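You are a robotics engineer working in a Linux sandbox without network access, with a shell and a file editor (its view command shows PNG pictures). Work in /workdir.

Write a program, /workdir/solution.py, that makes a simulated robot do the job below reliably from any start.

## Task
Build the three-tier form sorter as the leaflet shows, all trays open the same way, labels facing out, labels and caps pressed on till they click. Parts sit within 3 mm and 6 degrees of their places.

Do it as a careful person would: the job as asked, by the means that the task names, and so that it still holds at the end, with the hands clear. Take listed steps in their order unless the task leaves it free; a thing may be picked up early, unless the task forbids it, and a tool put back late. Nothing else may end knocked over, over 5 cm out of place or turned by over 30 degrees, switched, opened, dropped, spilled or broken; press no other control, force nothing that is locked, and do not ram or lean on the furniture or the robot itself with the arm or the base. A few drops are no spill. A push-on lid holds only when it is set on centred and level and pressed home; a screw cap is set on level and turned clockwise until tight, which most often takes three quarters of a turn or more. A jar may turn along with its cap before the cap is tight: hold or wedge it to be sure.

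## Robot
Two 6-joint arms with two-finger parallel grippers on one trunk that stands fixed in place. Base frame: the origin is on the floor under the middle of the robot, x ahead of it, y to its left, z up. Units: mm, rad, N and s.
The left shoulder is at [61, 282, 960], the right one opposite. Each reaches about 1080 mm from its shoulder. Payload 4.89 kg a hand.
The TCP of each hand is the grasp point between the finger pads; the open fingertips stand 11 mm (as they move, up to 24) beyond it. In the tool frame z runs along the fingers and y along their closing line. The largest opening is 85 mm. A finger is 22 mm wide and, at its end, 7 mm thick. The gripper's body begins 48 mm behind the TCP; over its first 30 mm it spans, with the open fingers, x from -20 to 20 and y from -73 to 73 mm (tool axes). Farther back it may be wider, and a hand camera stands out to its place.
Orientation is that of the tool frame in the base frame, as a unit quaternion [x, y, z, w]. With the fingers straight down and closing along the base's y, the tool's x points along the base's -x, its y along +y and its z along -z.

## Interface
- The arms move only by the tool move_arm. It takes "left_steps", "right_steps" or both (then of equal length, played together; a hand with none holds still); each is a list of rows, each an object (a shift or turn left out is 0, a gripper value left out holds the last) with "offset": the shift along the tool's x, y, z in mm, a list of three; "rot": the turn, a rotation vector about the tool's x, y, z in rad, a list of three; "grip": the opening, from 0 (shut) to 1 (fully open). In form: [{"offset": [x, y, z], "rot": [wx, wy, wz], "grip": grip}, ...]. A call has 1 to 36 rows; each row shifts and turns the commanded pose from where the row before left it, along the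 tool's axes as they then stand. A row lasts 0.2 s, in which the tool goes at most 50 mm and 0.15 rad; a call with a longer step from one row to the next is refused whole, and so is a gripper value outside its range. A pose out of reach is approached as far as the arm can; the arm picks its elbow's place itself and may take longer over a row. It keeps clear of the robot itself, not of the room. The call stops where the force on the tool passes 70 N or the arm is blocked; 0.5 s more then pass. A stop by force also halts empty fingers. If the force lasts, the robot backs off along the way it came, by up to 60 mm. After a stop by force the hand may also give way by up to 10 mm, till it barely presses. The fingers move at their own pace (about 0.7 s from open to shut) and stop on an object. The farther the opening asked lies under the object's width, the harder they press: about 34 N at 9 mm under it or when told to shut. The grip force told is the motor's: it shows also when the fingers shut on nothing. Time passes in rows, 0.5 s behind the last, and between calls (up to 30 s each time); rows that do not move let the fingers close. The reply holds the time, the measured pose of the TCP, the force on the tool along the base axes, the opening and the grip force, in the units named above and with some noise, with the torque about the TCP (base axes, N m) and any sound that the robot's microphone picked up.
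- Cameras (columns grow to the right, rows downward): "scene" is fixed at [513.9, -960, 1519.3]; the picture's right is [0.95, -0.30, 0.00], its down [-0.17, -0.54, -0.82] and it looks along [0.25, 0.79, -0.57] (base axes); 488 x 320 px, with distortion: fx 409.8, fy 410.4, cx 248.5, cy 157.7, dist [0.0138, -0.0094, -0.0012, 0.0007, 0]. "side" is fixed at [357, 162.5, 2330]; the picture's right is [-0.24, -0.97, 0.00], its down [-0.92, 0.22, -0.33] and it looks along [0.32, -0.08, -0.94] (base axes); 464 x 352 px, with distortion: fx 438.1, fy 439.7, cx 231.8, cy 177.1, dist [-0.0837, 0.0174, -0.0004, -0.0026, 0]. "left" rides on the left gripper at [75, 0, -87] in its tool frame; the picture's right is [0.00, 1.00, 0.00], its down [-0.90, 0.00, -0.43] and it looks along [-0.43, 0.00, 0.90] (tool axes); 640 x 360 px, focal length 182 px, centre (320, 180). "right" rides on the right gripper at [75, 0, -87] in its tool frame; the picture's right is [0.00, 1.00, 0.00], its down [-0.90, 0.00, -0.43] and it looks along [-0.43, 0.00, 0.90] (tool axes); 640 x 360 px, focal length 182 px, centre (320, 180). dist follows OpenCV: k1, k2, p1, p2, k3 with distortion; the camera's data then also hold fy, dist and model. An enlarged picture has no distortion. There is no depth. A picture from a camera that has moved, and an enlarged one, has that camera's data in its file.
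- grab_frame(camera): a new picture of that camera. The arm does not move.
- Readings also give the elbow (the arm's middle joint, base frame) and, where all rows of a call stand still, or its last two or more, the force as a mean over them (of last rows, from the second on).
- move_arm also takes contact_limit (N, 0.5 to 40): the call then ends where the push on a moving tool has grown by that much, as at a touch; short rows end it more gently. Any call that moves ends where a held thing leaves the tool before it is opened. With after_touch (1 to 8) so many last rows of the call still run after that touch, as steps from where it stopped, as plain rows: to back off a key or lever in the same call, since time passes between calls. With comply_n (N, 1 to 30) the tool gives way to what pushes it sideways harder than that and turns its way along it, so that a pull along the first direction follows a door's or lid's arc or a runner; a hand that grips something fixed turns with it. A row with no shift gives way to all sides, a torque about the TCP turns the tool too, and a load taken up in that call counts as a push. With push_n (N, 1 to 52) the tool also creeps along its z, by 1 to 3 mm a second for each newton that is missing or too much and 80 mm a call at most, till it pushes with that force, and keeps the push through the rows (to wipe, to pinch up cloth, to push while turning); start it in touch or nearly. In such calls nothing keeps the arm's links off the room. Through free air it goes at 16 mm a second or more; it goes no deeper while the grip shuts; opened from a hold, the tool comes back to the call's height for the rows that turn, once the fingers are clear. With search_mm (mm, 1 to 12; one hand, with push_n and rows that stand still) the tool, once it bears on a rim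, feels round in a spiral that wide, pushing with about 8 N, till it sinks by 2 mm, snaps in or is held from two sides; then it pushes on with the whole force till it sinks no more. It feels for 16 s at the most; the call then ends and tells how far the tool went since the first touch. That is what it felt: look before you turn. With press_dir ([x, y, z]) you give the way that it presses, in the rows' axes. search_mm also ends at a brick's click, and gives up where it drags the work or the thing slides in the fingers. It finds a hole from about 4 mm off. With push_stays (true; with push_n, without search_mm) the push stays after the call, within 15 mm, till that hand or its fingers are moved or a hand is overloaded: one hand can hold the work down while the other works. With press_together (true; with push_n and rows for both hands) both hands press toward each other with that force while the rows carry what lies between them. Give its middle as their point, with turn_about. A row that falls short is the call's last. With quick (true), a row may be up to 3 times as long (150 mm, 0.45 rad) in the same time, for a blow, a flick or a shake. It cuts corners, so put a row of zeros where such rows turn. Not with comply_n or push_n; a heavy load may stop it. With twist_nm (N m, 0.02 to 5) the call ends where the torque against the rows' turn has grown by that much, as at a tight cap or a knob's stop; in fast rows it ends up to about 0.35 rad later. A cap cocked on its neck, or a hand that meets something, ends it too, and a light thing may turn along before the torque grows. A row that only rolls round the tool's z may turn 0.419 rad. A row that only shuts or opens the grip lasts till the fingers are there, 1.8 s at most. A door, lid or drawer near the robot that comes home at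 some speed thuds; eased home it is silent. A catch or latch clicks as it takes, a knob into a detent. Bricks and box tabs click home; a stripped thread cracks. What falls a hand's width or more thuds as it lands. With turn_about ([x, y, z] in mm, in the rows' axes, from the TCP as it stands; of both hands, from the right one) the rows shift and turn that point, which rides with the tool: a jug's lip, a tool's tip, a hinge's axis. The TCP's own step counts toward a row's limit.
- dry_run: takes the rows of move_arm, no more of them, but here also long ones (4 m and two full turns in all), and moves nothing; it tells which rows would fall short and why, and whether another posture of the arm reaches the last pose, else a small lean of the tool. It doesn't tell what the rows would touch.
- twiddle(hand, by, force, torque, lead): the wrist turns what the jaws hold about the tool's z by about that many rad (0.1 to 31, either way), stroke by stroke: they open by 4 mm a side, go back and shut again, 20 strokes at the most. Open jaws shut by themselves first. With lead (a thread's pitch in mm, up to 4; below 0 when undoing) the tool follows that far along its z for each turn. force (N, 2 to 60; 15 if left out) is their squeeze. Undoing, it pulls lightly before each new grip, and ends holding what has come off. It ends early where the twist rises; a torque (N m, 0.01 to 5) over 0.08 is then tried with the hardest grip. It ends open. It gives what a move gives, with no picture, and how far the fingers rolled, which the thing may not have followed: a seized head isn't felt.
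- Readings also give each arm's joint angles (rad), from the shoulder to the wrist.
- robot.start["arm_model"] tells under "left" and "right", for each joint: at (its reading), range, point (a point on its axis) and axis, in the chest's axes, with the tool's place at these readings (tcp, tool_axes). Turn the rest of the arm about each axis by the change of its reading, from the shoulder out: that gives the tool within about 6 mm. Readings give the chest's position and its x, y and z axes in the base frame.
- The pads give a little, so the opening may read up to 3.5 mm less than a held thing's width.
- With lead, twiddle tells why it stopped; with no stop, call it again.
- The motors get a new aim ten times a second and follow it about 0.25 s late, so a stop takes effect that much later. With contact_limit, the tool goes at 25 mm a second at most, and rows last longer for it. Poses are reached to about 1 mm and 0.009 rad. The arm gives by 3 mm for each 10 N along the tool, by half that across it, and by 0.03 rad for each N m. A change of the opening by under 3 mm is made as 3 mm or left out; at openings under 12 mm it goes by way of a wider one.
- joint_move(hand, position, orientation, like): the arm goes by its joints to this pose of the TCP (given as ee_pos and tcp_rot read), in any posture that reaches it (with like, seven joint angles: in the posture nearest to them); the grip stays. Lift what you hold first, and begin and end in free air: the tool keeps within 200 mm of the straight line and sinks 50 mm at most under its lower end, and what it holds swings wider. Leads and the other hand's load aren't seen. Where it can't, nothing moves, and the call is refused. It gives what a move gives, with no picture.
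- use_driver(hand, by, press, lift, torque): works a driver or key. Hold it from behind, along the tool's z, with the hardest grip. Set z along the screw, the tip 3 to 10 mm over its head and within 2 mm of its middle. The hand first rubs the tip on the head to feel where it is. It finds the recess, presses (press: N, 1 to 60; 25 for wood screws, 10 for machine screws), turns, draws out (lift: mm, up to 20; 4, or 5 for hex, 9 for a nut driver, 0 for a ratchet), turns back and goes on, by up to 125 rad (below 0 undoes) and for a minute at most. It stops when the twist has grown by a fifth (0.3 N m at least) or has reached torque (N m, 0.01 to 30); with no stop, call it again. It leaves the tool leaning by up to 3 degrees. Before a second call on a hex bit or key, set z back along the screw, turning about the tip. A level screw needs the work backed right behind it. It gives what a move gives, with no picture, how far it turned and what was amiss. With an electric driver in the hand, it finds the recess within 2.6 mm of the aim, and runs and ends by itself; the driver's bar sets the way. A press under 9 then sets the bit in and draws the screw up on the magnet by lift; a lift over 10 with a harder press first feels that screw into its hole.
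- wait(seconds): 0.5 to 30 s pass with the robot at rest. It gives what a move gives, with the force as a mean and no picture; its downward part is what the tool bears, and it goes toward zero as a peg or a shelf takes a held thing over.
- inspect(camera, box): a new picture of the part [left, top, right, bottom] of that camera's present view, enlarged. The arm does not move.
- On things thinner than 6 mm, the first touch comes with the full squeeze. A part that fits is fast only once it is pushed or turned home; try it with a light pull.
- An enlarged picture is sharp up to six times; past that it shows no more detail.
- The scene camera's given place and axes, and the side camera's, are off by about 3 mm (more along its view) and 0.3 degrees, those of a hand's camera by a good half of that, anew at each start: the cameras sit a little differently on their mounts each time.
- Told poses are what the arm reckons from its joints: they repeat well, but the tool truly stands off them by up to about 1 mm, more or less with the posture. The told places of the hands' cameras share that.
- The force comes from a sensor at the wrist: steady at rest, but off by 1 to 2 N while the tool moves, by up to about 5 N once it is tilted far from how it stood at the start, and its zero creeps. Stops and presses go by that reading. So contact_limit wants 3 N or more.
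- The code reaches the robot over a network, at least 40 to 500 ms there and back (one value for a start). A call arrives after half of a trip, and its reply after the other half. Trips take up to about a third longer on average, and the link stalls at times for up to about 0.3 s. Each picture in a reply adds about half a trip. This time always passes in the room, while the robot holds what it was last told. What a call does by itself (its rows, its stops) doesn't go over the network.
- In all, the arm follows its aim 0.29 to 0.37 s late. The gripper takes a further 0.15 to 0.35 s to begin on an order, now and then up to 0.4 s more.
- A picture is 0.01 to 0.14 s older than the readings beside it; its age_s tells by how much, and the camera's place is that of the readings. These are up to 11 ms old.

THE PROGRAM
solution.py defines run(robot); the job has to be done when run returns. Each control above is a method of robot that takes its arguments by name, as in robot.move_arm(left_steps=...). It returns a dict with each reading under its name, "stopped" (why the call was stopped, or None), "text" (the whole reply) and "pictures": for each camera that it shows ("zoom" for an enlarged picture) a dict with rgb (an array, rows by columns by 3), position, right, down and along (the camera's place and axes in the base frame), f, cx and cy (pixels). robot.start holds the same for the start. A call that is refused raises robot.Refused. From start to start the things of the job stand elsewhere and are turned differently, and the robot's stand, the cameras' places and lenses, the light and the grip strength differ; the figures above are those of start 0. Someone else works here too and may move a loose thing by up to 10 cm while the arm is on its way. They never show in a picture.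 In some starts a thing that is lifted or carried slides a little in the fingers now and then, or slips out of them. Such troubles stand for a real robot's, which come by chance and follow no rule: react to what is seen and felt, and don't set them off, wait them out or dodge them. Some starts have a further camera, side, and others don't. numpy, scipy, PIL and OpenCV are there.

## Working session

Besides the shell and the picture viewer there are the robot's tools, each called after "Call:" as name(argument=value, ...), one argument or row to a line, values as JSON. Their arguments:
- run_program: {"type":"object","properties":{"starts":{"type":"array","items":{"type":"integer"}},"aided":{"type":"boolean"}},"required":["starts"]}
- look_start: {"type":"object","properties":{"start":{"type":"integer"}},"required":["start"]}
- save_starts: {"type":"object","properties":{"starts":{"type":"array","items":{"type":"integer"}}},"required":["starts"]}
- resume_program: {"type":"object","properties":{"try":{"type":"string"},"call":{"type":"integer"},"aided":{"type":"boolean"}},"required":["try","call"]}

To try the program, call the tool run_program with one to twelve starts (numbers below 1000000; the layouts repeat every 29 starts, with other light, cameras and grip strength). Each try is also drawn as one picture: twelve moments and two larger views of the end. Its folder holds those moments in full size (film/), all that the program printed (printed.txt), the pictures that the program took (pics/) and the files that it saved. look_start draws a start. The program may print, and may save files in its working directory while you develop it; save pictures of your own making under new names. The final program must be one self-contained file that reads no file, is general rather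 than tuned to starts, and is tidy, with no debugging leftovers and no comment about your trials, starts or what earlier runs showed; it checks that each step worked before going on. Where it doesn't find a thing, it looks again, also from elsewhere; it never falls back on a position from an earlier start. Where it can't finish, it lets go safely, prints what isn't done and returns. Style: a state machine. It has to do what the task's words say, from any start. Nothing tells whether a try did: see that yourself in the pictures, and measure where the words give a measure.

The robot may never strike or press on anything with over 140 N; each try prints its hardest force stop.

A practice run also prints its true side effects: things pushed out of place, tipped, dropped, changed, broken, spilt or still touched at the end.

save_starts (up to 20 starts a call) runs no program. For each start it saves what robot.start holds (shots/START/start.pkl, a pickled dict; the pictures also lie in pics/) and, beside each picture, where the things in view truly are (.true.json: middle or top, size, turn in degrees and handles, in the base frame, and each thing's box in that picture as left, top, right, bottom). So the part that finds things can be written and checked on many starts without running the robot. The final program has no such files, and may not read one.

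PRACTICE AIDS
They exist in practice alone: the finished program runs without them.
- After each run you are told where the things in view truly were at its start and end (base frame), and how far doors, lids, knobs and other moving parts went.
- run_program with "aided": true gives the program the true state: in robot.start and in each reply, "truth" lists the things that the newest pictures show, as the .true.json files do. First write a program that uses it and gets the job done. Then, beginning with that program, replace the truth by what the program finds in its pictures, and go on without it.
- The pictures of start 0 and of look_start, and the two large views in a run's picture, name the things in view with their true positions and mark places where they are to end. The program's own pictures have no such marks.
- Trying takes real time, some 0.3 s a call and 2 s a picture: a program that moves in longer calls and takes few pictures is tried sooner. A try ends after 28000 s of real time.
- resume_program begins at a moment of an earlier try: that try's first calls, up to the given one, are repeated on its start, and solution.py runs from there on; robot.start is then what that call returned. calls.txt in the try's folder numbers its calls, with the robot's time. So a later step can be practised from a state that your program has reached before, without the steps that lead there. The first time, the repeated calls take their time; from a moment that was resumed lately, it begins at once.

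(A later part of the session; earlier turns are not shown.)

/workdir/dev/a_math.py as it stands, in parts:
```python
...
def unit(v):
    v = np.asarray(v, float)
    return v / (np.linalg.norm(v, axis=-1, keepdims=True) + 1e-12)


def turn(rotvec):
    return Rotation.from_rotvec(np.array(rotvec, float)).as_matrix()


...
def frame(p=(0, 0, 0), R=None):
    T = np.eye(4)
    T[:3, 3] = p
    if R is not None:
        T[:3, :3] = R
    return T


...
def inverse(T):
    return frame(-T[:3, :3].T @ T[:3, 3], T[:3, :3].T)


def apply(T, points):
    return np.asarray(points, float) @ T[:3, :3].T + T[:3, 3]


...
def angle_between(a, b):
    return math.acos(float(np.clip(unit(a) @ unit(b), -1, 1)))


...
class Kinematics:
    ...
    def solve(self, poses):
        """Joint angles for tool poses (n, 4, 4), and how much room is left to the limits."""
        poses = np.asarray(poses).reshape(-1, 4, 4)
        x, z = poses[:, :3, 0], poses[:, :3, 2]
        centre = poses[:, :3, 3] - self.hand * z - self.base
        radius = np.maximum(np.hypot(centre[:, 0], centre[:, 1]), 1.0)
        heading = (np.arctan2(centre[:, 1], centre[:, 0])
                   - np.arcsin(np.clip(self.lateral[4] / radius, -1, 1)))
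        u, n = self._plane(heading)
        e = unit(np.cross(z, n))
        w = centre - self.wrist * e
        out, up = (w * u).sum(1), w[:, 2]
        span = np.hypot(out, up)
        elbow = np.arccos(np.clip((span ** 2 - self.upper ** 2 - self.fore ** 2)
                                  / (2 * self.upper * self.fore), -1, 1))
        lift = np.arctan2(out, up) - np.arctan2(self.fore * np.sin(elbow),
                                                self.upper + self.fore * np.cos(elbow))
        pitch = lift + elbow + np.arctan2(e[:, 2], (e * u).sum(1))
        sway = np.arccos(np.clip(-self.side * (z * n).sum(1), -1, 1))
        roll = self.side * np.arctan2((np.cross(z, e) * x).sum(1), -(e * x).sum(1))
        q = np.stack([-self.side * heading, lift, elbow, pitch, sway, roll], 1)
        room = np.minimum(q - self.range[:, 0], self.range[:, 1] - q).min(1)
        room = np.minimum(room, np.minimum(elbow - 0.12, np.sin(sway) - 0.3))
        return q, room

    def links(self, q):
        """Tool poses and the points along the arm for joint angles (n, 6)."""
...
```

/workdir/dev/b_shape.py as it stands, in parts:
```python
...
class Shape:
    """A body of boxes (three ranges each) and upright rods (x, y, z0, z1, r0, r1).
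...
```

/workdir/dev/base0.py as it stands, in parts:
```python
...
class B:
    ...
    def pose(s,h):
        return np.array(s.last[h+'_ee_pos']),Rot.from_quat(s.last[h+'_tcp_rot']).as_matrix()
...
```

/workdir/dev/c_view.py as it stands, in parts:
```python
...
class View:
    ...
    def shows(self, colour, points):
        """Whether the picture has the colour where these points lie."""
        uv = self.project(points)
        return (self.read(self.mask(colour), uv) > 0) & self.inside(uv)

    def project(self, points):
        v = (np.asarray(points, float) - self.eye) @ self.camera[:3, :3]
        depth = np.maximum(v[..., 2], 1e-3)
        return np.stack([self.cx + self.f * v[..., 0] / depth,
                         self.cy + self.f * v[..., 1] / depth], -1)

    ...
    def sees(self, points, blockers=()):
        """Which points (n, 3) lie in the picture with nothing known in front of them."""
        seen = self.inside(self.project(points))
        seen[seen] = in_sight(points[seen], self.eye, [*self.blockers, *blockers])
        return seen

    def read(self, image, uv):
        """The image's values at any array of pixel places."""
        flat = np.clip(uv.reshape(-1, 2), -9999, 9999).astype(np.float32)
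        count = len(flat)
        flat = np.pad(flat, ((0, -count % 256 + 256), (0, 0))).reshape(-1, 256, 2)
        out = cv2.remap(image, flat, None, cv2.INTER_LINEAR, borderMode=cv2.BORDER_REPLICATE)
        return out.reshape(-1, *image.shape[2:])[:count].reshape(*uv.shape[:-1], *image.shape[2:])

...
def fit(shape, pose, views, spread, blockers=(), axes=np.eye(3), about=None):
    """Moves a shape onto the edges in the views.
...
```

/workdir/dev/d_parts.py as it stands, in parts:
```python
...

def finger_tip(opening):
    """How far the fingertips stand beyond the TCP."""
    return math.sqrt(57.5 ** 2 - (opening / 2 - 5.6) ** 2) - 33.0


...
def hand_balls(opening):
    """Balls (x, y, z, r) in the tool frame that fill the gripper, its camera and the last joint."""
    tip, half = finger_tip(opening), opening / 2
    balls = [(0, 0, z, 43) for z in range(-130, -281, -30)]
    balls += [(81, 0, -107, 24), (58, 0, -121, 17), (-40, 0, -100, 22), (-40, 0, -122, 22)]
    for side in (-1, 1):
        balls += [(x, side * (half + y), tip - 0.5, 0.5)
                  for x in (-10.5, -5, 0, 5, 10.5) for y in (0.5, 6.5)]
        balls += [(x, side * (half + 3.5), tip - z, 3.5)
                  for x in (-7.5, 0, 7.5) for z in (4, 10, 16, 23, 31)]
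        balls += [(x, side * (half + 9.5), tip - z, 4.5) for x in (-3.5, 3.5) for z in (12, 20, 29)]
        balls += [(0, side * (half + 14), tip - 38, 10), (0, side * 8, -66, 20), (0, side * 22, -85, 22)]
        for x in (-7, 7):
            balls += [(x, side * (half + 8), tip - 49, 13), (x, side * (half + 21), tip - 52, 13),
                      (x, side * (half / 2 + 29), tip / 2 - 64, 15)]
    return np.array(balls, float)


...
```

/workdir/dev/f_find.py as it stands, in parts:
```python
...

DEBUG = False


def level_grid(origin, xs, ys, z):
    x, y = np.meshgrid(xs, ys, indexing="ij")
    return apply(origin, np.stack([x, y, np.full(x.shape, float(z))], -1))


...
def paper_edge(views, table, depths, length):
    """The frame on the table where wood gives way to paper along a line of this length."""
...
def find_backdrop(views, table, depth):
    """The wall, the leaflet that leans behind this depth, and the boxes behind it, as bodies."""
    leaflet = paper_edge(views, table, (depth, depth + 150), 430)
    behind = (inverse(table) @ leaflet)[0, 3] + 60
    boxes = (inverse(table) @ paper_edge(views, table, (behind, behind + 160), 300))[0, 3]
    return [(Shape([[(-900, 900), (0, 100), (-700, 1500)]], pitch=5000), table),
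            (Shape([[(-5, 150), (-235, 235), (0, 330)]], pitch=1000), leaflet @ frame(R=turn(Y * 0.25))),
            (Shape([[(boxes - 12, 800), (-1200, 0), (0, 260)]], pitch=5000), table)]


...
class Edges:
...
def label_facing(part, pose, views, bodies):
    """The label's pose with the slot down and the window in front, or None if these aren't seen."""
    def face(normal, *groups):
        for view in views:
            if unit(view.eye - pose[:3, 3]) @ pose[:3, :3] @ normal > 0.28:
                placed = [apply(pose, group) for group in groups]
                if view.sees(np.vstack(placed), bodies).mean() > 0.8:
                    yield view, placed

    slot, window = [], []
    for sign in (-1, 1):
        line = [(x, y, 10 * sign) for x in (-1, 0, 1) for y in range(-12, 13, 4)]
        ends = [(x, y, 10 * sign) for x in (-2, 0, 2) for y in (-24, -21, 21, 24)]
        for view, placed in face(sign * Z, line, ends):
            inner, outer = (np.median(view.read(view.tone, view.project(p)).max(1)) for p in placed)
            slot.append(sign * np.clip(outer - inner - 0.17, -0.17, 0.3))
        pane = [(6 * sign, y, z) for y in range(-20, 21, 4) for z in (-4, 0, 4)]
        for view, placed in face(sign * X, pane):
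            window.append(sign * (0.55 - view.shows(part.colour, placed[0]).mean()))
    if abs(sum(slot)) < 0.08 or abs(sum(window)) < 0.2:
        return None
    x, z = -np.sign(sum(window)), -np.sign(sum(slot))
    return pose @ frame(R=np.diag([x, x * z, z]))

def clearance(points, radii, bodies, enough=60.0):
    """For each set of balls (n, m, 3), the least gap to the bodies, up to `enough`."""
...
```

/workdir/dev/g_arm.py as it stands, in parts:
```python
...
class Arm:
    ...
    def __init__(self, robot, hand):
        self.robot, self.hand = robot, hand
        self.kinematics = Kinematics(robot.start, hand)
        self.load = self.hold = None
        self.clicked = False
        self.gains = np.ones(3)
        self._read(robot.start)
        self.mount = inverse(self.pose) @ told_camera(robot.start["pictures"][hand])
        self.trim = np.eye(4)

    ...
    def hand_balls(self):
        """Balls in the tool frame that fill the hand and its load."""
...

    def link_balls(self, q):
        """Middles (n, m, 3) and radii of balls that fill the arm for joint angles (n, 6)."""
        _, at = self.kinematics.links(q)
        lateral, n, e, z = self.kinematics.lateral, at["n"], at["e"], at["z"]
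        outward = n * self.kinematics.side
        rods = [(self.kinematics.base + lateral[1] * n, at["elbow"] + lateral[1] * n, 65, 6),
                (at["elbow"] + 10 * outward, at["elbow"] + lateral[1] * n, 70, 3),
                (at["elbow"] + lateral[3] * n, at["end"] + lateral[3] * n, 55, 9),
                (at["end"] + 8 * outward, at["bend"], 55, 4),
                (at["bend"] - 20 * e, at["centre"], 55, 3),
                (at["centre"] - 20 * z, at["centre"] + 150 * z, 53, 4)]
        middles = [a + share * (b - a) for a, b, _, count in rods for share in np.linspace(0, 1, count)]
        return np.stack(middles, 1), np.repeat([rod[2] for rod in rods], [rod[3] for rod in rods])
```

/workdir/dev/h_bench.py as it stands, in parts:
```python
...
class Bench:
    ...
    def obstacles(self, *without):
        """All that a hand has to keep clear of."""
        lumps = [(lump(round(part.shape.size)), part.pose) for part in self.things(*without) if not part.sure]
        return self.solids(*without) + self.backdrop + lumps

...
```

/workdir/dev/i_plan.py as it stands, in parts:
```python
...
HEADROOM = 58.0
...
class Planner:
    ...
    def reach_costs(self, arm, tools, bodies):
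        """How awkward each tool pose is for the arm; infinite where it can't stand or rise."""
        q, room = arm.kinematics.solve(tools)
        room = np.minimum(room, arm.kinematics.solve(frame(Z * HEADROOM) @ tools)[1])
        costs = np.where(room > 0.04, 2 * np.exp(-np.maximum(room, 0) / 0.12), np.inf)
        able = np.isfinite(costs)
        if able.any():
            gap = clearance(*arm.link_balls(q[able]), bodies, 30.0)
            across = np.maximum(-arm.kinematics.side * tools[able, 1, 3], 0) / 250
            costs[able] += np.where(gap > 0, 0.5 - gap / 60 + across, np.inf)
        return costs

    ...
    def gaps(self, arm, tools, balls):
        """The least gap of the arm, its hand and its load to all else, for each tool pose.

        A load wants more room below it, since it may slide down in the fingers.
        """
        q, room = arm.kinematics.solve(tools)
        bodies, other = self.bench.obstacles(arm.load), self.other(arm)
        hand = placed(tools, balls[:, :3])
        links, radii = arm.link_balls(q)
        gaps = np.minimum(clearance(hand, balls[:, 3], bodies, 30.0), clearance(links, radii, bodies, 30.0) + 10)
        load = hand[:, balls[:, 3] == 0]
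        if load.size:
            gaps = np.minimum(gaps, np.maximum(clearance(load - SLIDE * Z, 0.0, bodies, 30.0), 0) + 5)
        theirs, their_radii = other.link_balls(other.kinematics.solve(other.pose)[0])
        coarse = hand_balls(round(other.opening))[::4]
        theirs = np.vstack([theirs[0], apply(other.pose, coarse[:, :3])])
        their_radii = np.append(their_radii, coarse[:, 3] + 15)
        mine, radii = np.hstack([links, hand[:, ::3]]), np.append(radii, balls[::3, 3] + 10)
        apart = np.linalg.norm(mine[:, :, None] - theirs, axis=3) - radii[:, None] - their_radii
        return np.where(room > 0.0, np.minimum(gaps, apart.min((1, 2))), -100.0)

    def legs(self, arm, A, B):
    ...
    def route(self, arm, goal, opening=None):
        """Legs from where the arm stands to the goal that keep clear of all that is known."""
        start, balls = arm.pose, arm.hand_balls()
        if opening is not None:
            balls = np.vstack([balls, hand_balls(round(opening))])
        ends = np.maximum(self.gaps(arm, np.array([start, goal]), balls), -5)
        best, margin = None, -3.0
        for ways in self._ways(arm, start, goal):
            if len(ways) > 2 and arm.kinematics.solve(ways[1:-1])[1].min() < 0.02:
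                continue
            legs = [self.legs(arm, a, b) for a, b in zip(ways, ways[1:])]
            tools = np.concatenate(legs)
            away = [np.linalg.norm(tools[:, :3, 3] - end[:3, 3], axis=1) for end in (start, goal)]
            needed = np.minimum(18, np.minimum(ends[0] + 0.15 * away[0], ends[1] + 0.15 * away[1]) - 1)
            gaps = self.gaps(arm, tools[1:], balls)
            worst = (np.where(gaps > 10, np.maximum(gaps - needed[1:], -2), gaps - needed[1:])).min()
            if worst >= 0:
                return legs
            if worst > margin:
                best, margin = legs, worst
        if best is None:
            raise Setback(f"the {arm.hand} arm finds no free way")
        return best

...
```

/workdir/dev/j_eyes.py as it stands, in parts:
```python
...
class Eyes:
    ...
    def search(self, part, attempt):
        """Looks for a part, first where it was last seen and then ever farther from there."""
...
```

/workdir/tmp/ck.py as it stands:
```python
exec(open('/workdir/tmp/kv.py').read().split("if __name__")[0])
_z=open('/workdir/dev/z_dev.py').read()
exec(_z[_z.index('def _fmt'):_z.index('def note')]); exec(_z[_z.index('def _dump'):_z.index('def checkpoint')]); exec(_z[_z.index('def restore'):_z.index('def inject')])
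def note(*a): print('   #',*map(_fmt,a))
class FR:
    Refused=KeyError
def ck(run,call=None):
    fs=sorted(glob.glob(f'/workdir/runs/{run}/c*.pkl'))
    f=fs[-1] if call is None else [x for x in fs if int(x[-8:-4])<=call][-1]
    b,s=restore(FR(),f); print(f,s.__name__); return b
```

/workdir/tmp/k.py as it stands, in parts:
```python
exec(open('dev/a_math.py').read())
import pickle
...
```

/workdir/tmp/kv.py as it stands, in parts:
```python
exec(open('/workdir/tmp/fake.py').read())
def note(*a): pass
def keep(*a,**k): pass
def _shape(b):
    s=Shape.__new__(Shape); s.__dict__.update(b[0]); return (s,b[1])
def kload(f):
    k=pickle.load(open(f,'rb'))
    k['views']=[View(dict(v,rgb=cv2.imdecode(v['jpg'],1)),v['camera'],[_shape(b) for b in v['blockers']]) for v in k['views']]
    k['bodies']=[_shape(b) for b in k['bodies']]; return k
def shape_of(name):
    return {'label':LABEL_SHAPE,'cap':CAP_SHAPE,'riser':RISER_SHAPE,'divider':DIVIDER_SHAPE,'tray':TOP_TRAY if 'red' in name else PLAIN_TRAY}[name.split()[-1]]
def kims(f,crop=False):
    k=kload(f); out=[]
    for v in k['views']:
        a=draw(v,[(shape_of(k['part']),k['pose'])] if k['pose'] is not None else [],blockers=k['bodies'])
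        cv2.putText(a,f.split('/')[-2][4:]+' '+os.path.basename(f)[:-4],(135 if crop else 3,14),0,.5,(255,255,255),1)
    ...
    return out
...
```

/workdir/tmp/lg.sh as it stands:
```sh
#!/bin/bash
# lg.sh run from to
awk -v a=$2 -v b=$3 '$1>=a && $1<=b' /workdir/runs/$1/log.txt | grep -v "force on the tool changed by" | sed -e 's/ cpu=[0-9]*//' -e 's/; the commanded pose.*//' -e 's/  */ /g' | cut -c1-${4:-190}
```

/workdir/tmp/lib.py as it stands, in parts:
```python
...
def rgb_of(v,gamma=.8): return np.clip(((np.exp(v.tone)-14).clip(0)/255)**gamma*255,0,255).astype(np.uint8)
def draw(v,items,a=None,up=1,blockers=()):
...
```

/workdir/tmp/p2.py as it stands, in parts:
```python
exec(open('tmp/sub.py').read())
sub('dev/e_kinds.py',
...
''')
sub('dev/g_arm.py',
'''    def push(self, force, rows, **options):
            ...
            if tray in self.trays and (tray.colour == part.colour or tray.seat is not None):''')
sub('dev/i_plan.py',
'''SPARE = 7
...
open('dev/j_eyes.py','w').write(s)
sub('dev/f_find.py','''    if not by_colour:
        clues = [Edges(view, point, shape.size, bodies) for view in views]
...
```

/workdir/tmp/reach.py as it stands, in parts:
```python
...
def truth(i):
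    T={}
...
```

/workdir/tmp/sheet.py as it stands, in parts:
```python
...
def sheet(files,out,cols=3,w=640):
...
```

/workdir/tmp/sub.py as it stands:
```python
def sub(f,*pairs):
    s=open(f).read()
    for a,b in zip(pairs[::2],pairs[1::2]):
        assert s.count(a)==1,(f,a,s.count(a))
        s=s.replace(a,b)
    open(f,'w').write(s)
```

View /workdir/tmp/a.png

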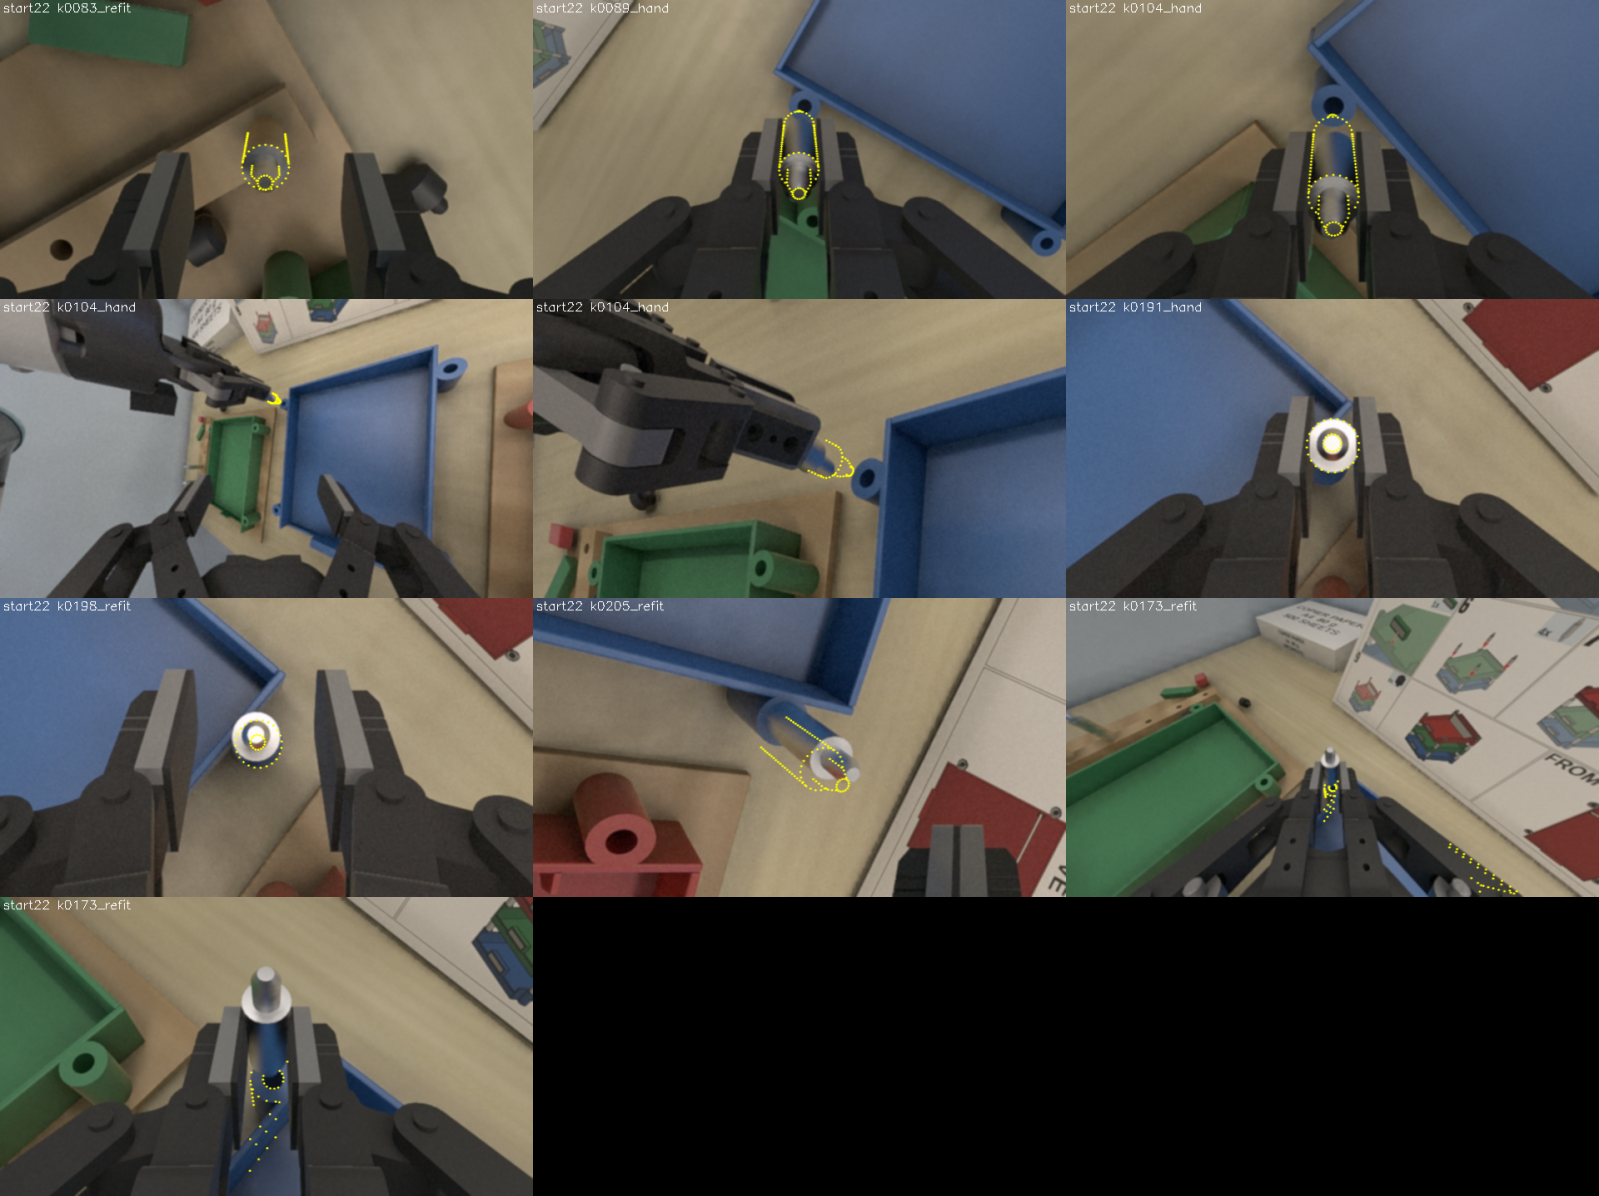

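```bash
cd /workdir && cat > tmp/t23.py <<'E'
exec(open('/workdir/tmp/ck.py').read())
import re
R=collections.defaultdict(list)
for d in sorted(glob.glob('/workdir/runs/022_start*')):
    g=None; first=True
    for l in open(d+'/log.txt'):
        c=int(l.split()[0])
        if 'gripped' in l: g=None; first=True
        if 'in hand' in l:
            k=pickle.load(open(f'{d}/k{c:04d}_hand.pkl','rb'))
            if g is None: g=inverse(k['tool'])@k['prior']
        m=re.search(r'down True \[(.*?)\]',l)
        if m and first:
            first=False
            h=float(m[1].split()[2]); dv=(k['pose']-k['tool']@g)[:3,3]
            ray=unit(k['pose'][:3,3]-k['views'][0]['camera'][:3,3])
            R[k['part'].split()[-1]].append((h,dv[2],dv@unit(ray*(1,1,0)),np.degrees(angle_between(ray,-Z)),int(d.split('start')[1]),c))
for k,v in R.items():
    v=np.array(v); ok=v[:,0]<4; print(k,len(v),'h est',v[ok,0].mean().round(2),v[ok,0].std().round(2),'h grasp',(v[ok,0]-v[ok,1]).mean().round(2),(v[ok,0]-v[ok,1]).std().round(2),'lat',v[ok,2].mean().round(2),v[ok,2].std().round(2))
    print(v[~ok|(abs(v[:,1])>2)|(abs(v[:,0]-np.median(v[:,0]))>1.5)])
E
python3 tmp/t23.py
```

```text
label 35 h est 0.86 0.58 h grasp 1.41 0.94 lat 0.54 0.94
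[[  1.3   -2.83   0.57  33.16  14.    55.  ]
 [  9.5   -0.2    0.84  33.11  16.   207.  ]
 [  8.2   -1.26   1.66  25.16  17.    43.  ]
 [  8.6   -1.26   0.36  24.95  17.   352.  ]
 [ -0.2   -4.29   0.6   24.08  19.    50.  ]
 [ 10.4    0.35   0.25  71.27  20.    88.  ]]
riser 88 h est 0.37 0.84 h grasp 0.3 0.41 lat -0.03 0.46
[[  2.1    1.46  -0.04   7.01  16.    86.  ]
 [  1.8    0.57  -0.3    6.65  17.   219.  ]
 [  2.1    1.22  -1.28  36.91  19.   126.  ]
 [  3.9    2.2   -0.74   1.59  22.   193.  ]
 [  2.3    1.68  -1.61  37.19  22.   255.  ]
 [  3.5    1.96  -0.59   2.37  22.   358.  ]
 [  2.3    1.97  -1.38  36.63  24.   275.  ]
 [  1.7    1.07  -0.73  36.43  28.   102.  ]]
tray 22 h est -1.24 1.31 h grasp -0.18 1.6 lat 0.22 0.45
[[ -3.5   -2.63   0.54  42.15  14.   284.  ]
 [  1.7   -1.6   -0.08  41.6   16.   395.  ]
 [ -3.7    2.68   1.95  44.22  26.   371.  ]
 [ -4.4   -3.11   0.51  41.43  28.   140.  ]]
divider 11 h est 1.8 0.49 h grasp 1.01 1.0 lat 0.07 0.33
[[ 31.4    1.07  -0.26   7.2   16.   411.  ]
 [ 32.7    3.78  -0.27   4.92  17.   315.  ]
 [  0.8    2.06  -0.24   4.04  27.   297.  ]]
cap 40 h est 1.02 0.65 h grasp 1.44 0.69 lat 0.7 0.63
[[  0.9   -2.86   1.55  58.88  17.   450.  ]
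 [ -1.    -2.57   2.08  26.29  27.   427.  ]]
```

```bash
cd /workdir && cat > tmp/t24.py <<'E'
exec(open('/workdir/tmp/ck.py').read())
rows=[]
for f in sorted(glob.glob('/workdir/runs/02[02]_start*/k*_examine.pkl'))+sorted(glob.glob('/workdir/runs/022_start*/k*_hand.pkl')):
    k=pickle.load(open(f,'rb'))
    if 'label' not in k['part'] or k['pose'] is None: continue
    k=kload(f); pose=k['pose']
    for v in k['views']:
        for s in (-1,1):
            c=unit(v.eye-pose[:3,3])@pose[:3,2]*s
            if c>.2:
                g=level_grid(pose,np.arange(-8,8.1,.4),np.arange(-30,30.1,.4),9.75*s)
                if v.sees(g[10:-10:3,10:-10:5].reshape(-1,3),k['bodies']).mean()<.8: continue
                im=v.read(rgb_of(v),v.project(g))
                g=level_grid(pose,np.arange(-3,3.1,1),np.arange(-24,25,3),9.75*s)
                t=v.read(v.tone,v.project(g)).max(2); y=np.abs(np.arange(-24,25,3))
                d=np.median(t[:,y>19],1)-np.median(t[:,y<13],1)
                rows.append((d.max(),d[2:5].mean(),c,s,f[14:-4],im))
rows.sort(key=lambda r:r[0]); print(len(rows))
sel=[r for r in rows if .02<r[0]<.6]; print(len(sel))
ims=[]
for r in sel[:132]:
    a=np.vstack([r[5],np.zeros((16,r[5].shape[1],3),np.uint8)]); cv2.putText(a,f"{r[0]:.2f} {r[1]:.2f} c{r[2]:.2f} {r[3]}",(1,53),0,.42,(255,255,255),1); ims.append(a)
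sheet(ims,'tmp/a.png',11,151)
E
python3 tmp/t24.py
```

```text
330
109
```

View /workdir/tmp/a.png

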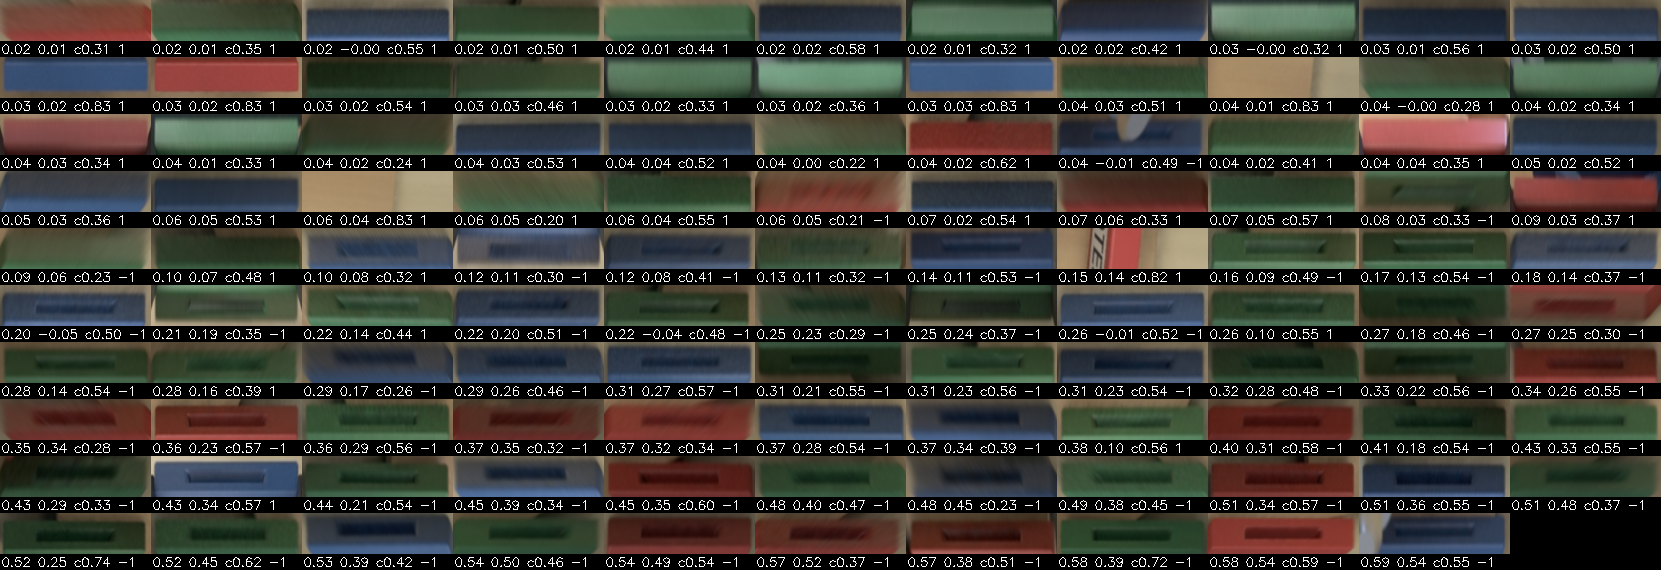

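```bash
cd /workdir && cat > tmp/t25.py <<'E'
exec(open('/workdir/tmp/ck.py').read())
import io,contextlib
print(sorted({round(t['turn']) if 'turn' in t else str(t) for n in range(29) for t in truth(n) if 'tray' in t['name']}))
for f in sorted(glob.glob('/workdir/runs/02[02]_start*/k*_survey.pkl')):
    k=kload(f); out=[]
    for s,P in k['bodies']:
        if 120<s.size<170 and len(s.rods):
            for V in (k['views'][:2],):
                a=[fit(s,P@frame(R=turn(Z*x)),V,(3,3,.3,0,0,.02)).share for x in (0,np.pi)]; out.append(f"{a[0]:.2f} {a[0]-a[1]:+.3f}")
    print(f[14:26],out)
E
python3 tmp/t25.py 2>&1 | cut -c1-400
```

```text
["{'name': 'blue form tray', 'centre': [774.0, -15.0, 758.0], 'size': [201.0, 234.0, 36.0], 'yaw': -90.0, 'tilt': 0, 'foot_top_z': [740.0, 776.0], 'box': [158, 148, 264, 236]}", "{'name': 'blue form tray', 'centre': [787.0, 52.0, 758.0], 'size': [201.0, 234.0, 36.0], 'yaw': -83.0, 'tilt': 0, 'foot_top_z': [740.0, 776.0], 'box': [187, 163, 289, 248]}", "{'name': 'blue form tray', 'centre': [795.0, 
020_start0/k ['0.72 +0.061', '0.81 +0.100', '0.80 +0.142']
020_start1/k ['0.71 +0.081', '0.73 +0.083', '0.76 +0.146']
020_start11/ ['0.62 +0.024', '0.60 +0.029', '0.61 +0.060']
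020_start12/ ['0.66 +0.062', '0.71 +0.058', '0.74 +0.138']
020_start15/ ['0.71 +0.093', '0.76 +0.103', '0.71 +0.097']
020_start2/k ['0.70 +0.078', '0.73 +0.086', '0.74 +0.133']
020_start23/ ['0.60 +0.003', '0.73 +0.061', '0.71 +0.105']
020_start3/k ['0.70 +0.070', '0.80 +0.101', '0.73 +0.105']
020_start5/k ['0.61 +0.029', '0.72 +0.063', '0.61 +0.080']
020_start6/k ['0.56 +0.022', '0.63 +0.010', '0.66 +0.108']
020_start8/k ['0.64 +0.030', '0.72 +0.069', '0.67 +0.082']
020_start9/k ['0.67 +0.070', '0.70 +0.058', '0.66 +0.083']
022_start13/ ['0.59 +0.031', '0.68 +0.056', '0.65 +0.095']
022_start14/ ['0.70 +0.055', '0.76 +0.086', '0.74 +0.088']
022_start16/ ['0.71 +0.070', '0.77 +0.109', '0.75 +0.159']
022_start17/ ['0.62 +0.031', '0.70 +0.057', '0.68 +0.092']
022_start19/ ['0.56 +0.016', '0.69 +0.044', '0.66 +0.070']
022_start20/ ['0.77 +0.084', '0.81 +0.095', '0.80 +0.142']
022_start22/ ['0.58 +0.023', '0.64 +0.063', '0.67 +0.095']
022_start24/ ['0.68 +0.071', '0.77 +0.102', '0.73 +0.107']
022_start25/ ['0.55 +0.013', '0.65 +0.043', '0.62 +0.082']
022_start26/ ['0.66 +0.054', '0.73 +0.044', '0.72 +0.105']
022_start27/ ['0.70 +0.054', '0.75 +0.056', '0.75 +0.121']
022_start28/ ['0.65 +0.040', '0.71 +0.069', '0.74 +0.116']
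```

```bash
cd /workdir && python3 - <<'E'
exec(open('tmp/sub.py').read())
sub('dev/a_math.py','''        room = np.minimum(room, np.minimum(elbow - 0.12, np.sin(sway) - 0.3))
        return q, room
''','''        return q, np.min([room, elbow - 0.12, np.sin(sway) - 0.3, 2.58 - sway], 0)
''')
sub('dev/f_find.py','''    leaflet = paper_edge(views, table, (depth, depth + 150), 430)
    behind = (inverse(table) @ leaflet)[0, 3] + 60
''','''    foot = paper_edge(views, table, (depth, depth + 150), np.ptp(LEAFLET[:, 1]))
    leaflet = fit(Shape(paths=[LEAFLET], pitch=8), foot @ frame(R=turn(Y * LEAFLET_LEAN)), views,
                  (5, 22, 0, 0, 0, 0.02), axes=foot[:3, :3]).pose
    behind = (inverse(table) @ foot)[0, 3] + 60
''','''(Shape([[(-5, 150), (-235, 235), (0, 330)]], pitch=1000), leaflet @ frame(R=turn(Y * 0.25))),''',
'''(Shape([np.column_stack([LEAFLET[0] - 4, LEAFLET[2] + (150, 4, 8)])], pitch=1000), leaflet),''',
'''DEBUG = False
''','''DEBUG = False
LEAFLET = np.array([(0, -213, 0), (0, 213, 0), (0, 213, 303), (0, -213, 303)], float)
LEAFLET_LEAN = 0.52
''',
'''    def face(normal, *groups):
        for view in views:
            if unit(view.eye - pose[:3, 3]) @ pose[:3, :3] @ normal > 0.28:
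                placed = [apply(pose, group) for group in groups]
                if view.sees(np.vstack(placed), bodies).mean() > 0.8:
                    yield view, placed

    slot, window = [], []
    for sign in (-1, 1):
        line = [(x, y, 10 * sign) for x in (-1, 0, 1) for y in range(-12, 13, 4)]
        ends = [(x, y, 10 * sign) for x in (-2, 0, 2) for y in (-24, -21, 21, 24)]
        for view, placed in face(sign * Z, line, ends):
            inner, outer = (np.median(view.read(view.tone, view.project(p)).max(1)) for p in placed)
            slot.append(sign * np.clip(outer - inner - 0.17, -0.17, 0.3))
        pane = [(6 * sign, y, z) for y in range(-20, 21, 4) for z in (-4, 0, 4)]
        for view, placed in face(sign * X, pane):
            window.append(sign * (0.55 - view.shows(part.colour, placed[0]).mean()))
    if abs(sum(slot)) < 0.08 or abs(sum(window)) < 0.2:
        return None
    x, z = -np.sign(sum(window)), -np.sign(sum(slot))
''','''    def facing(normal, points):
        for view in views:
            frontal = unit(view.eye - pose[:3, 3]) @ pose[:3, :3] @ normal
            if frontal > 0.28 and view.sees(points.reshape(-1, 3), bodies).mean() > 0.9:
                yield view, frontal

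    slot = window = 0.0
    ys = np.arange(-24, 25, 3)
    for sign in (-1, 1):
        grid = level_grid(pose, np.arange(-3, 4), ys, sign * part.shape.most[2])
        for view, frontal in facing(sign * Z, grid):
            tone = view.read(view.tone, view.project(grid)).max(2)
            darker = np.median(tone[:, np.abs(ys) > 19], 1) - np.median(tone[:, np.abs(ys) < 13], 1)
            slot += sign * frontal * np.clip(darker.max() - 0.11, -0.09, 0.3)
        pane = apply(pose, [(6 * sign, y, z) for y in range(-20, 21, 4) for z in (-4, 0, 4)])
        for view, _ in facing(sign * X, pane):
            window += sign * (0.55 - view.shows(part.colour, pane).mean())
    if abs(slot) < 0.06 or abs(window) < 0.2:
        return None
    x, z = -np.sign(window), -np.sign(slot)
''')
sub('dev/i_plan.py','''        q, room = arm.kinematics.solve(tools)
        room = np.minimum(room, arm.kinematics.solve(frame(Z * HEADROOM) @ tools)[1])
''','''        q, room = arm.posture(tools)
        room = np.minimum(room, arm.posture(frame(Z * HEADROOM) @ tools)[1])
''','''            gap = clearance(*arm.link_balls(q[able]), bodies, 30.0)
''','''            body = hand_balls(30)[hand_balls(30)[:, 3] > 14]
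            above = np.hstack([placed(tools[able], body[:, :3]) + share * HEADROOM * Z for share in (0.5, 1)])
            gap = np.minimum(clearance(*arm.link_balls(q[able]), bodies, 30.0),
                             3 * clearance(above, np.tile(body[:, 3], 2) + 2, bodies, 10.0))
''','''        q, room = arm.kinematics.solve(tools)
        bodies, other = self.bench.obstacles(arm.load), self.other(arm)
''','''        q, room = arm.posture(tools)
        bodies, other = self.bench.obstacles(arm.load), self.other(arm)
''','''        return np.where(room > 0.0, np.minimum(gaps, apart.min((1, 2))), -100.0)
''','''        least = min(arm.posture(arm.pose[None])[1][0] - 0.02, 0.0)
        return np.where(room > least, np.minimum(gaps, apart.min((1, 2))), -100.0)
''','''np.array([start, goal]), balls), -5)''','''np.array([start, goal]), balls), (-25, 0))''')
sub('dev/g_arm.py','''    def link_balls(self, q):
''','''    def posture(self, poses):
        """Joint angles for tool poses, and the room left; there is none where the camera meets the forearm."""
        q, room = self.kinematics.solve(poses)
        _, at = self.kinematics.links(q)
        camera = placed(poses, np.array([CAMERA_BALL[:3]]))[:, 0] - at["end"]
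        along = unit(at["elbow"] - at["end"])
        off = camera - along * np.maximum((camera * along).sum(1, keepdims=True), 0)
        return q, np.minimum(room, (np.linalg.norm(off, axis=1) - CAMERA_BALL[3] - 52) / 100)

    def link_balls(self, q):
''','''        self.load = self.hold = None
''','''        self.load = self.hold = self.grasp = None
''')
sub('dev/d_parts.py','''balls += [(81, 0, -107, 24), (58,''','''balls += [CAMERA_BALL, (58,''','''def finger_tip(opening):''','''CAMERA_BALL = (81, 0, -107, 24)


def finger_tip(opening):''')
E
grep -n "grasp\|\.hold\b" dev/[a-w]_*.py | head -50
```

```text
dev/g_arm.py:31:        self.load = self.hold = self.grasp = None
dev/g_arm.py:46:            self.load.pose = self.pose @ inverse(self.hold)
dev/g_arm.py:141:        points = apply(inverse(self.hold), points[::1 + len(points) // 70])
dev/i_plan.py:147:            apart = np.linalg.norm(apply(hold, mine[:, :3])[:, None] - apply(giver.hold, theirs[:, :3]), axis=2)
dev/i_plan.py:148:            spread = angle_between(hold[:3, 2], giver.hold[:3, 2])
dev/i_plan.py:152:                hold[:3, 2] + giver.hold[:3, 2], hold[:3, 2] - giver.hold[:3, 2]).T
dev/i_plan.py:155:                cost = last[h] + kind.costs[h] + sum(self.reach_costs(arm, (pose @ grasp)[None], bodies)[0]
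dev/i_plan.py:156:                                                     for arm, grasp in ((giver, giver.hold), (taker, hold)))
dev/i_plan.py:158:                    best = cost, pose @ giver.hold, Move(taker, pose @ hold, hold, kind.widths[h], 26, cost, goal, True)
dev/i_plan.py:184:            costs, tools = self.hold_costs(part.kind, place, arm.hold[None], [arm.opening], bodies, margin=-0.5)
dev/i_plan.py:186:                best = costs[k, 0], tools[k, 0] @ inverse(arm.hold)
dev/j_eyes.py:328:        pose, pads = arm.pose @ inverse(arm.hold), apply(arm.pose, (0, 0, finger_tip(arm.opening) - 8))
dev/j_eyes.py:341:        D = inverse(arm.pose) @ found.pose @ arm.hold
dev/j_eyes.py:346:        part.pose, arm.hold = found.pose, inverse(found.pose) @ arm.pose
dev/k_work.py:153:        arm.load, arm.hold = part, move.hold @ frame(miss[:3, 3] * (1, 0, 1), turn(Y * rotvec(miss[:3, :3])))
dev/k_work.py:168:        pick = part.pose @ move.hold
dev/k_work.py:178:        giver.load, taker.load, taker.hold, self.move = None, part, move.hold, move
dev/k_work.py:190:        self.eyes.bring(arm, shifted(self.place, Z * min(part.kind.entry + 40, HEADROOM)) @ arm.hold)
dev/k_work.py:192:        if self.planner.gaps(arm, (self.place @ arm.hold)[None], hand_balls(round(arm.opening)))[0] < -2.5:
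dev/k_work.py:202:        arm.go(over @ arm.hold)
dev/k_work.py:207:            arm.go(shifted(self.place, Z * (part.kind.entry + height)) @ arm.hold)
dev/k_work.py:214:        tool = shifted(self.place, nudge) @ arm.hold
dev/k_work.py:246:        self.eyes.bring(arm, shifted(self.place, Z * HOVER) @ arm.hold)
dev/k_work.py:252:        tool, rough = self.place @ arm.hold, self.move.place is None
```

```bash
cd /workdir && tmp/lg.sh 022_start26 484 512 200 | grep -v "== "; tmp/lg.sh 022_start26 560 576 200 | grep -v "== "; python3 - <<'E'
exec(open('/workdir/tmp/ck.py').read())
ims=[]
for f in ['26/k0496','26/k0570','26/k0666','17/k0448','17/k0565','27/k0425','26/k0363','14/k0276','28/k0132']:
    k=kload(f'/workdir/runs/022_start{f}_hand.pkl'); s=shape_of(k['part']); v=k['views'][0]
    a=draw(v,[(s,k['pose']),(s,k['prior'])],a=rgb_of(v,.55)); ims.append(a)
sheet(ims,'tmp/a.png',3,560)
E
```

```text
 488 at home cap [0.3 -3.2 -1.1] 0.19 188
 488 at home cap [0.0 0.0 0.0] 0.00 0
 488 recognised cap <911.6 394.5 760.0 x[ 0.46 -0.89 -0.01] z[-0.01 0.01 -1. ]> 2.29 2.29 False False
 488 plan cap 3.52 10.60 inf 2.27
 488 move rear left cap on the red tray left 3.52 18.00 False <896.1 395.0 778.2 x[-0.83 0.04 -0.55] z[ 0.55 -0.02 -0.83]> <670.5 186.2 749.0 x[-0. -0. -1.] z[-0.85 -0.52 0. ]>
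 490 refit cap [-0.1 0.1 -0.2] [-0.001 0.0 0.0] 0.53 99 1.00
 493 gripped False [0.1 -0.0 0.4] [-0.001 -0.007 -0.004] 17.70 [0.6 0.3 0.7]
 496 in hand cap [-12.3 0.2 11.1] [-0.0 0.3 -0.0] 0.34 0.59 103 [54.0 55.0 59.0]
 498 laid True [0.0 0.1 -10.6] [-0.006 -0.001 0.002] [1.8 1.0 1.0]
 505 at home cap [0.0 0.0 0.0] 0.00 0
 505 at home cap [0.0 0.0 0.0] 0.00 0
 512 at home cap [0.0 0.0 0.0] 0.00 0
 512 at home cap [0.0 0.0 0.0] 0.00 0
 512 recognised cap <679.4 192.1 749.0 x[-0. -0. -1.] z[ 0.87 0.5 -0. ]> 2.40 0.39 True False
 512 plan cap 3.92 2.21 6.12 2.55
 512 move rear left cap on the red tray left 3.92 18.00 True <691.7 199.1 767.5 x[-0.48 -0.28 0.83] z[-0.72 -0.41 -0.56]> <919.1 147.0 935.0 x[ 1. -0.02 0. ] z[0. 0. 1.]>
 560 at home cap [0.0 0.0 0.0] 0.00 0
 560 at home cap [0.0 0.0 0.0] 0.00 0
 560 recognised cap <896.6 -180.9 759.7 x[-0.25 -0.97 -0.01] z[ 0.02 0. -1. ]> 2.27 2.27 False True
 562 at home cap [0.0 0.0 0.0] 0.00 0
 562 at home cap [0.0 0.0 0.0] 0.00 0
 562 recognised cap <896.5 -181.0 759.6 x[-0.22 -0.98 0. ] z[ 0.01 -0.01 -1. ]> 2.28 2.28 False False
 562 plan cap 3.31 10.69 inf 2.54
 562 move rear right cap on the red tray right 3.31 18.00 False <898.3 -196.0 779.2 x[ 0.12 -0.92 -0.38] z[-0.04 0.37 -0.93]> <684.2 -438.7 749.0 x[-0. 0. -1.] z[-0.52 0.85 0. ]>
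 564 refit cap [0.4 0.2 -0.1] [-0.001 0.001 -0.0] 0.49 97 1.00
 567 gripped False [-0.4 -0.1 0.3] [-0.004 -0.004 -0.001] 18.00 [0.6 -1.1 1.3]
 570 in hand cap [-11.7 0.1 11.1] [-0.0 0.3 -0.0] 0.31 0.47 105 [43.0 44.0 47.0]
 572 laid False [0.2 -0.7 -11.4] [-0.004 0.002 0.006] [-1.2 0.2 4.2]
```

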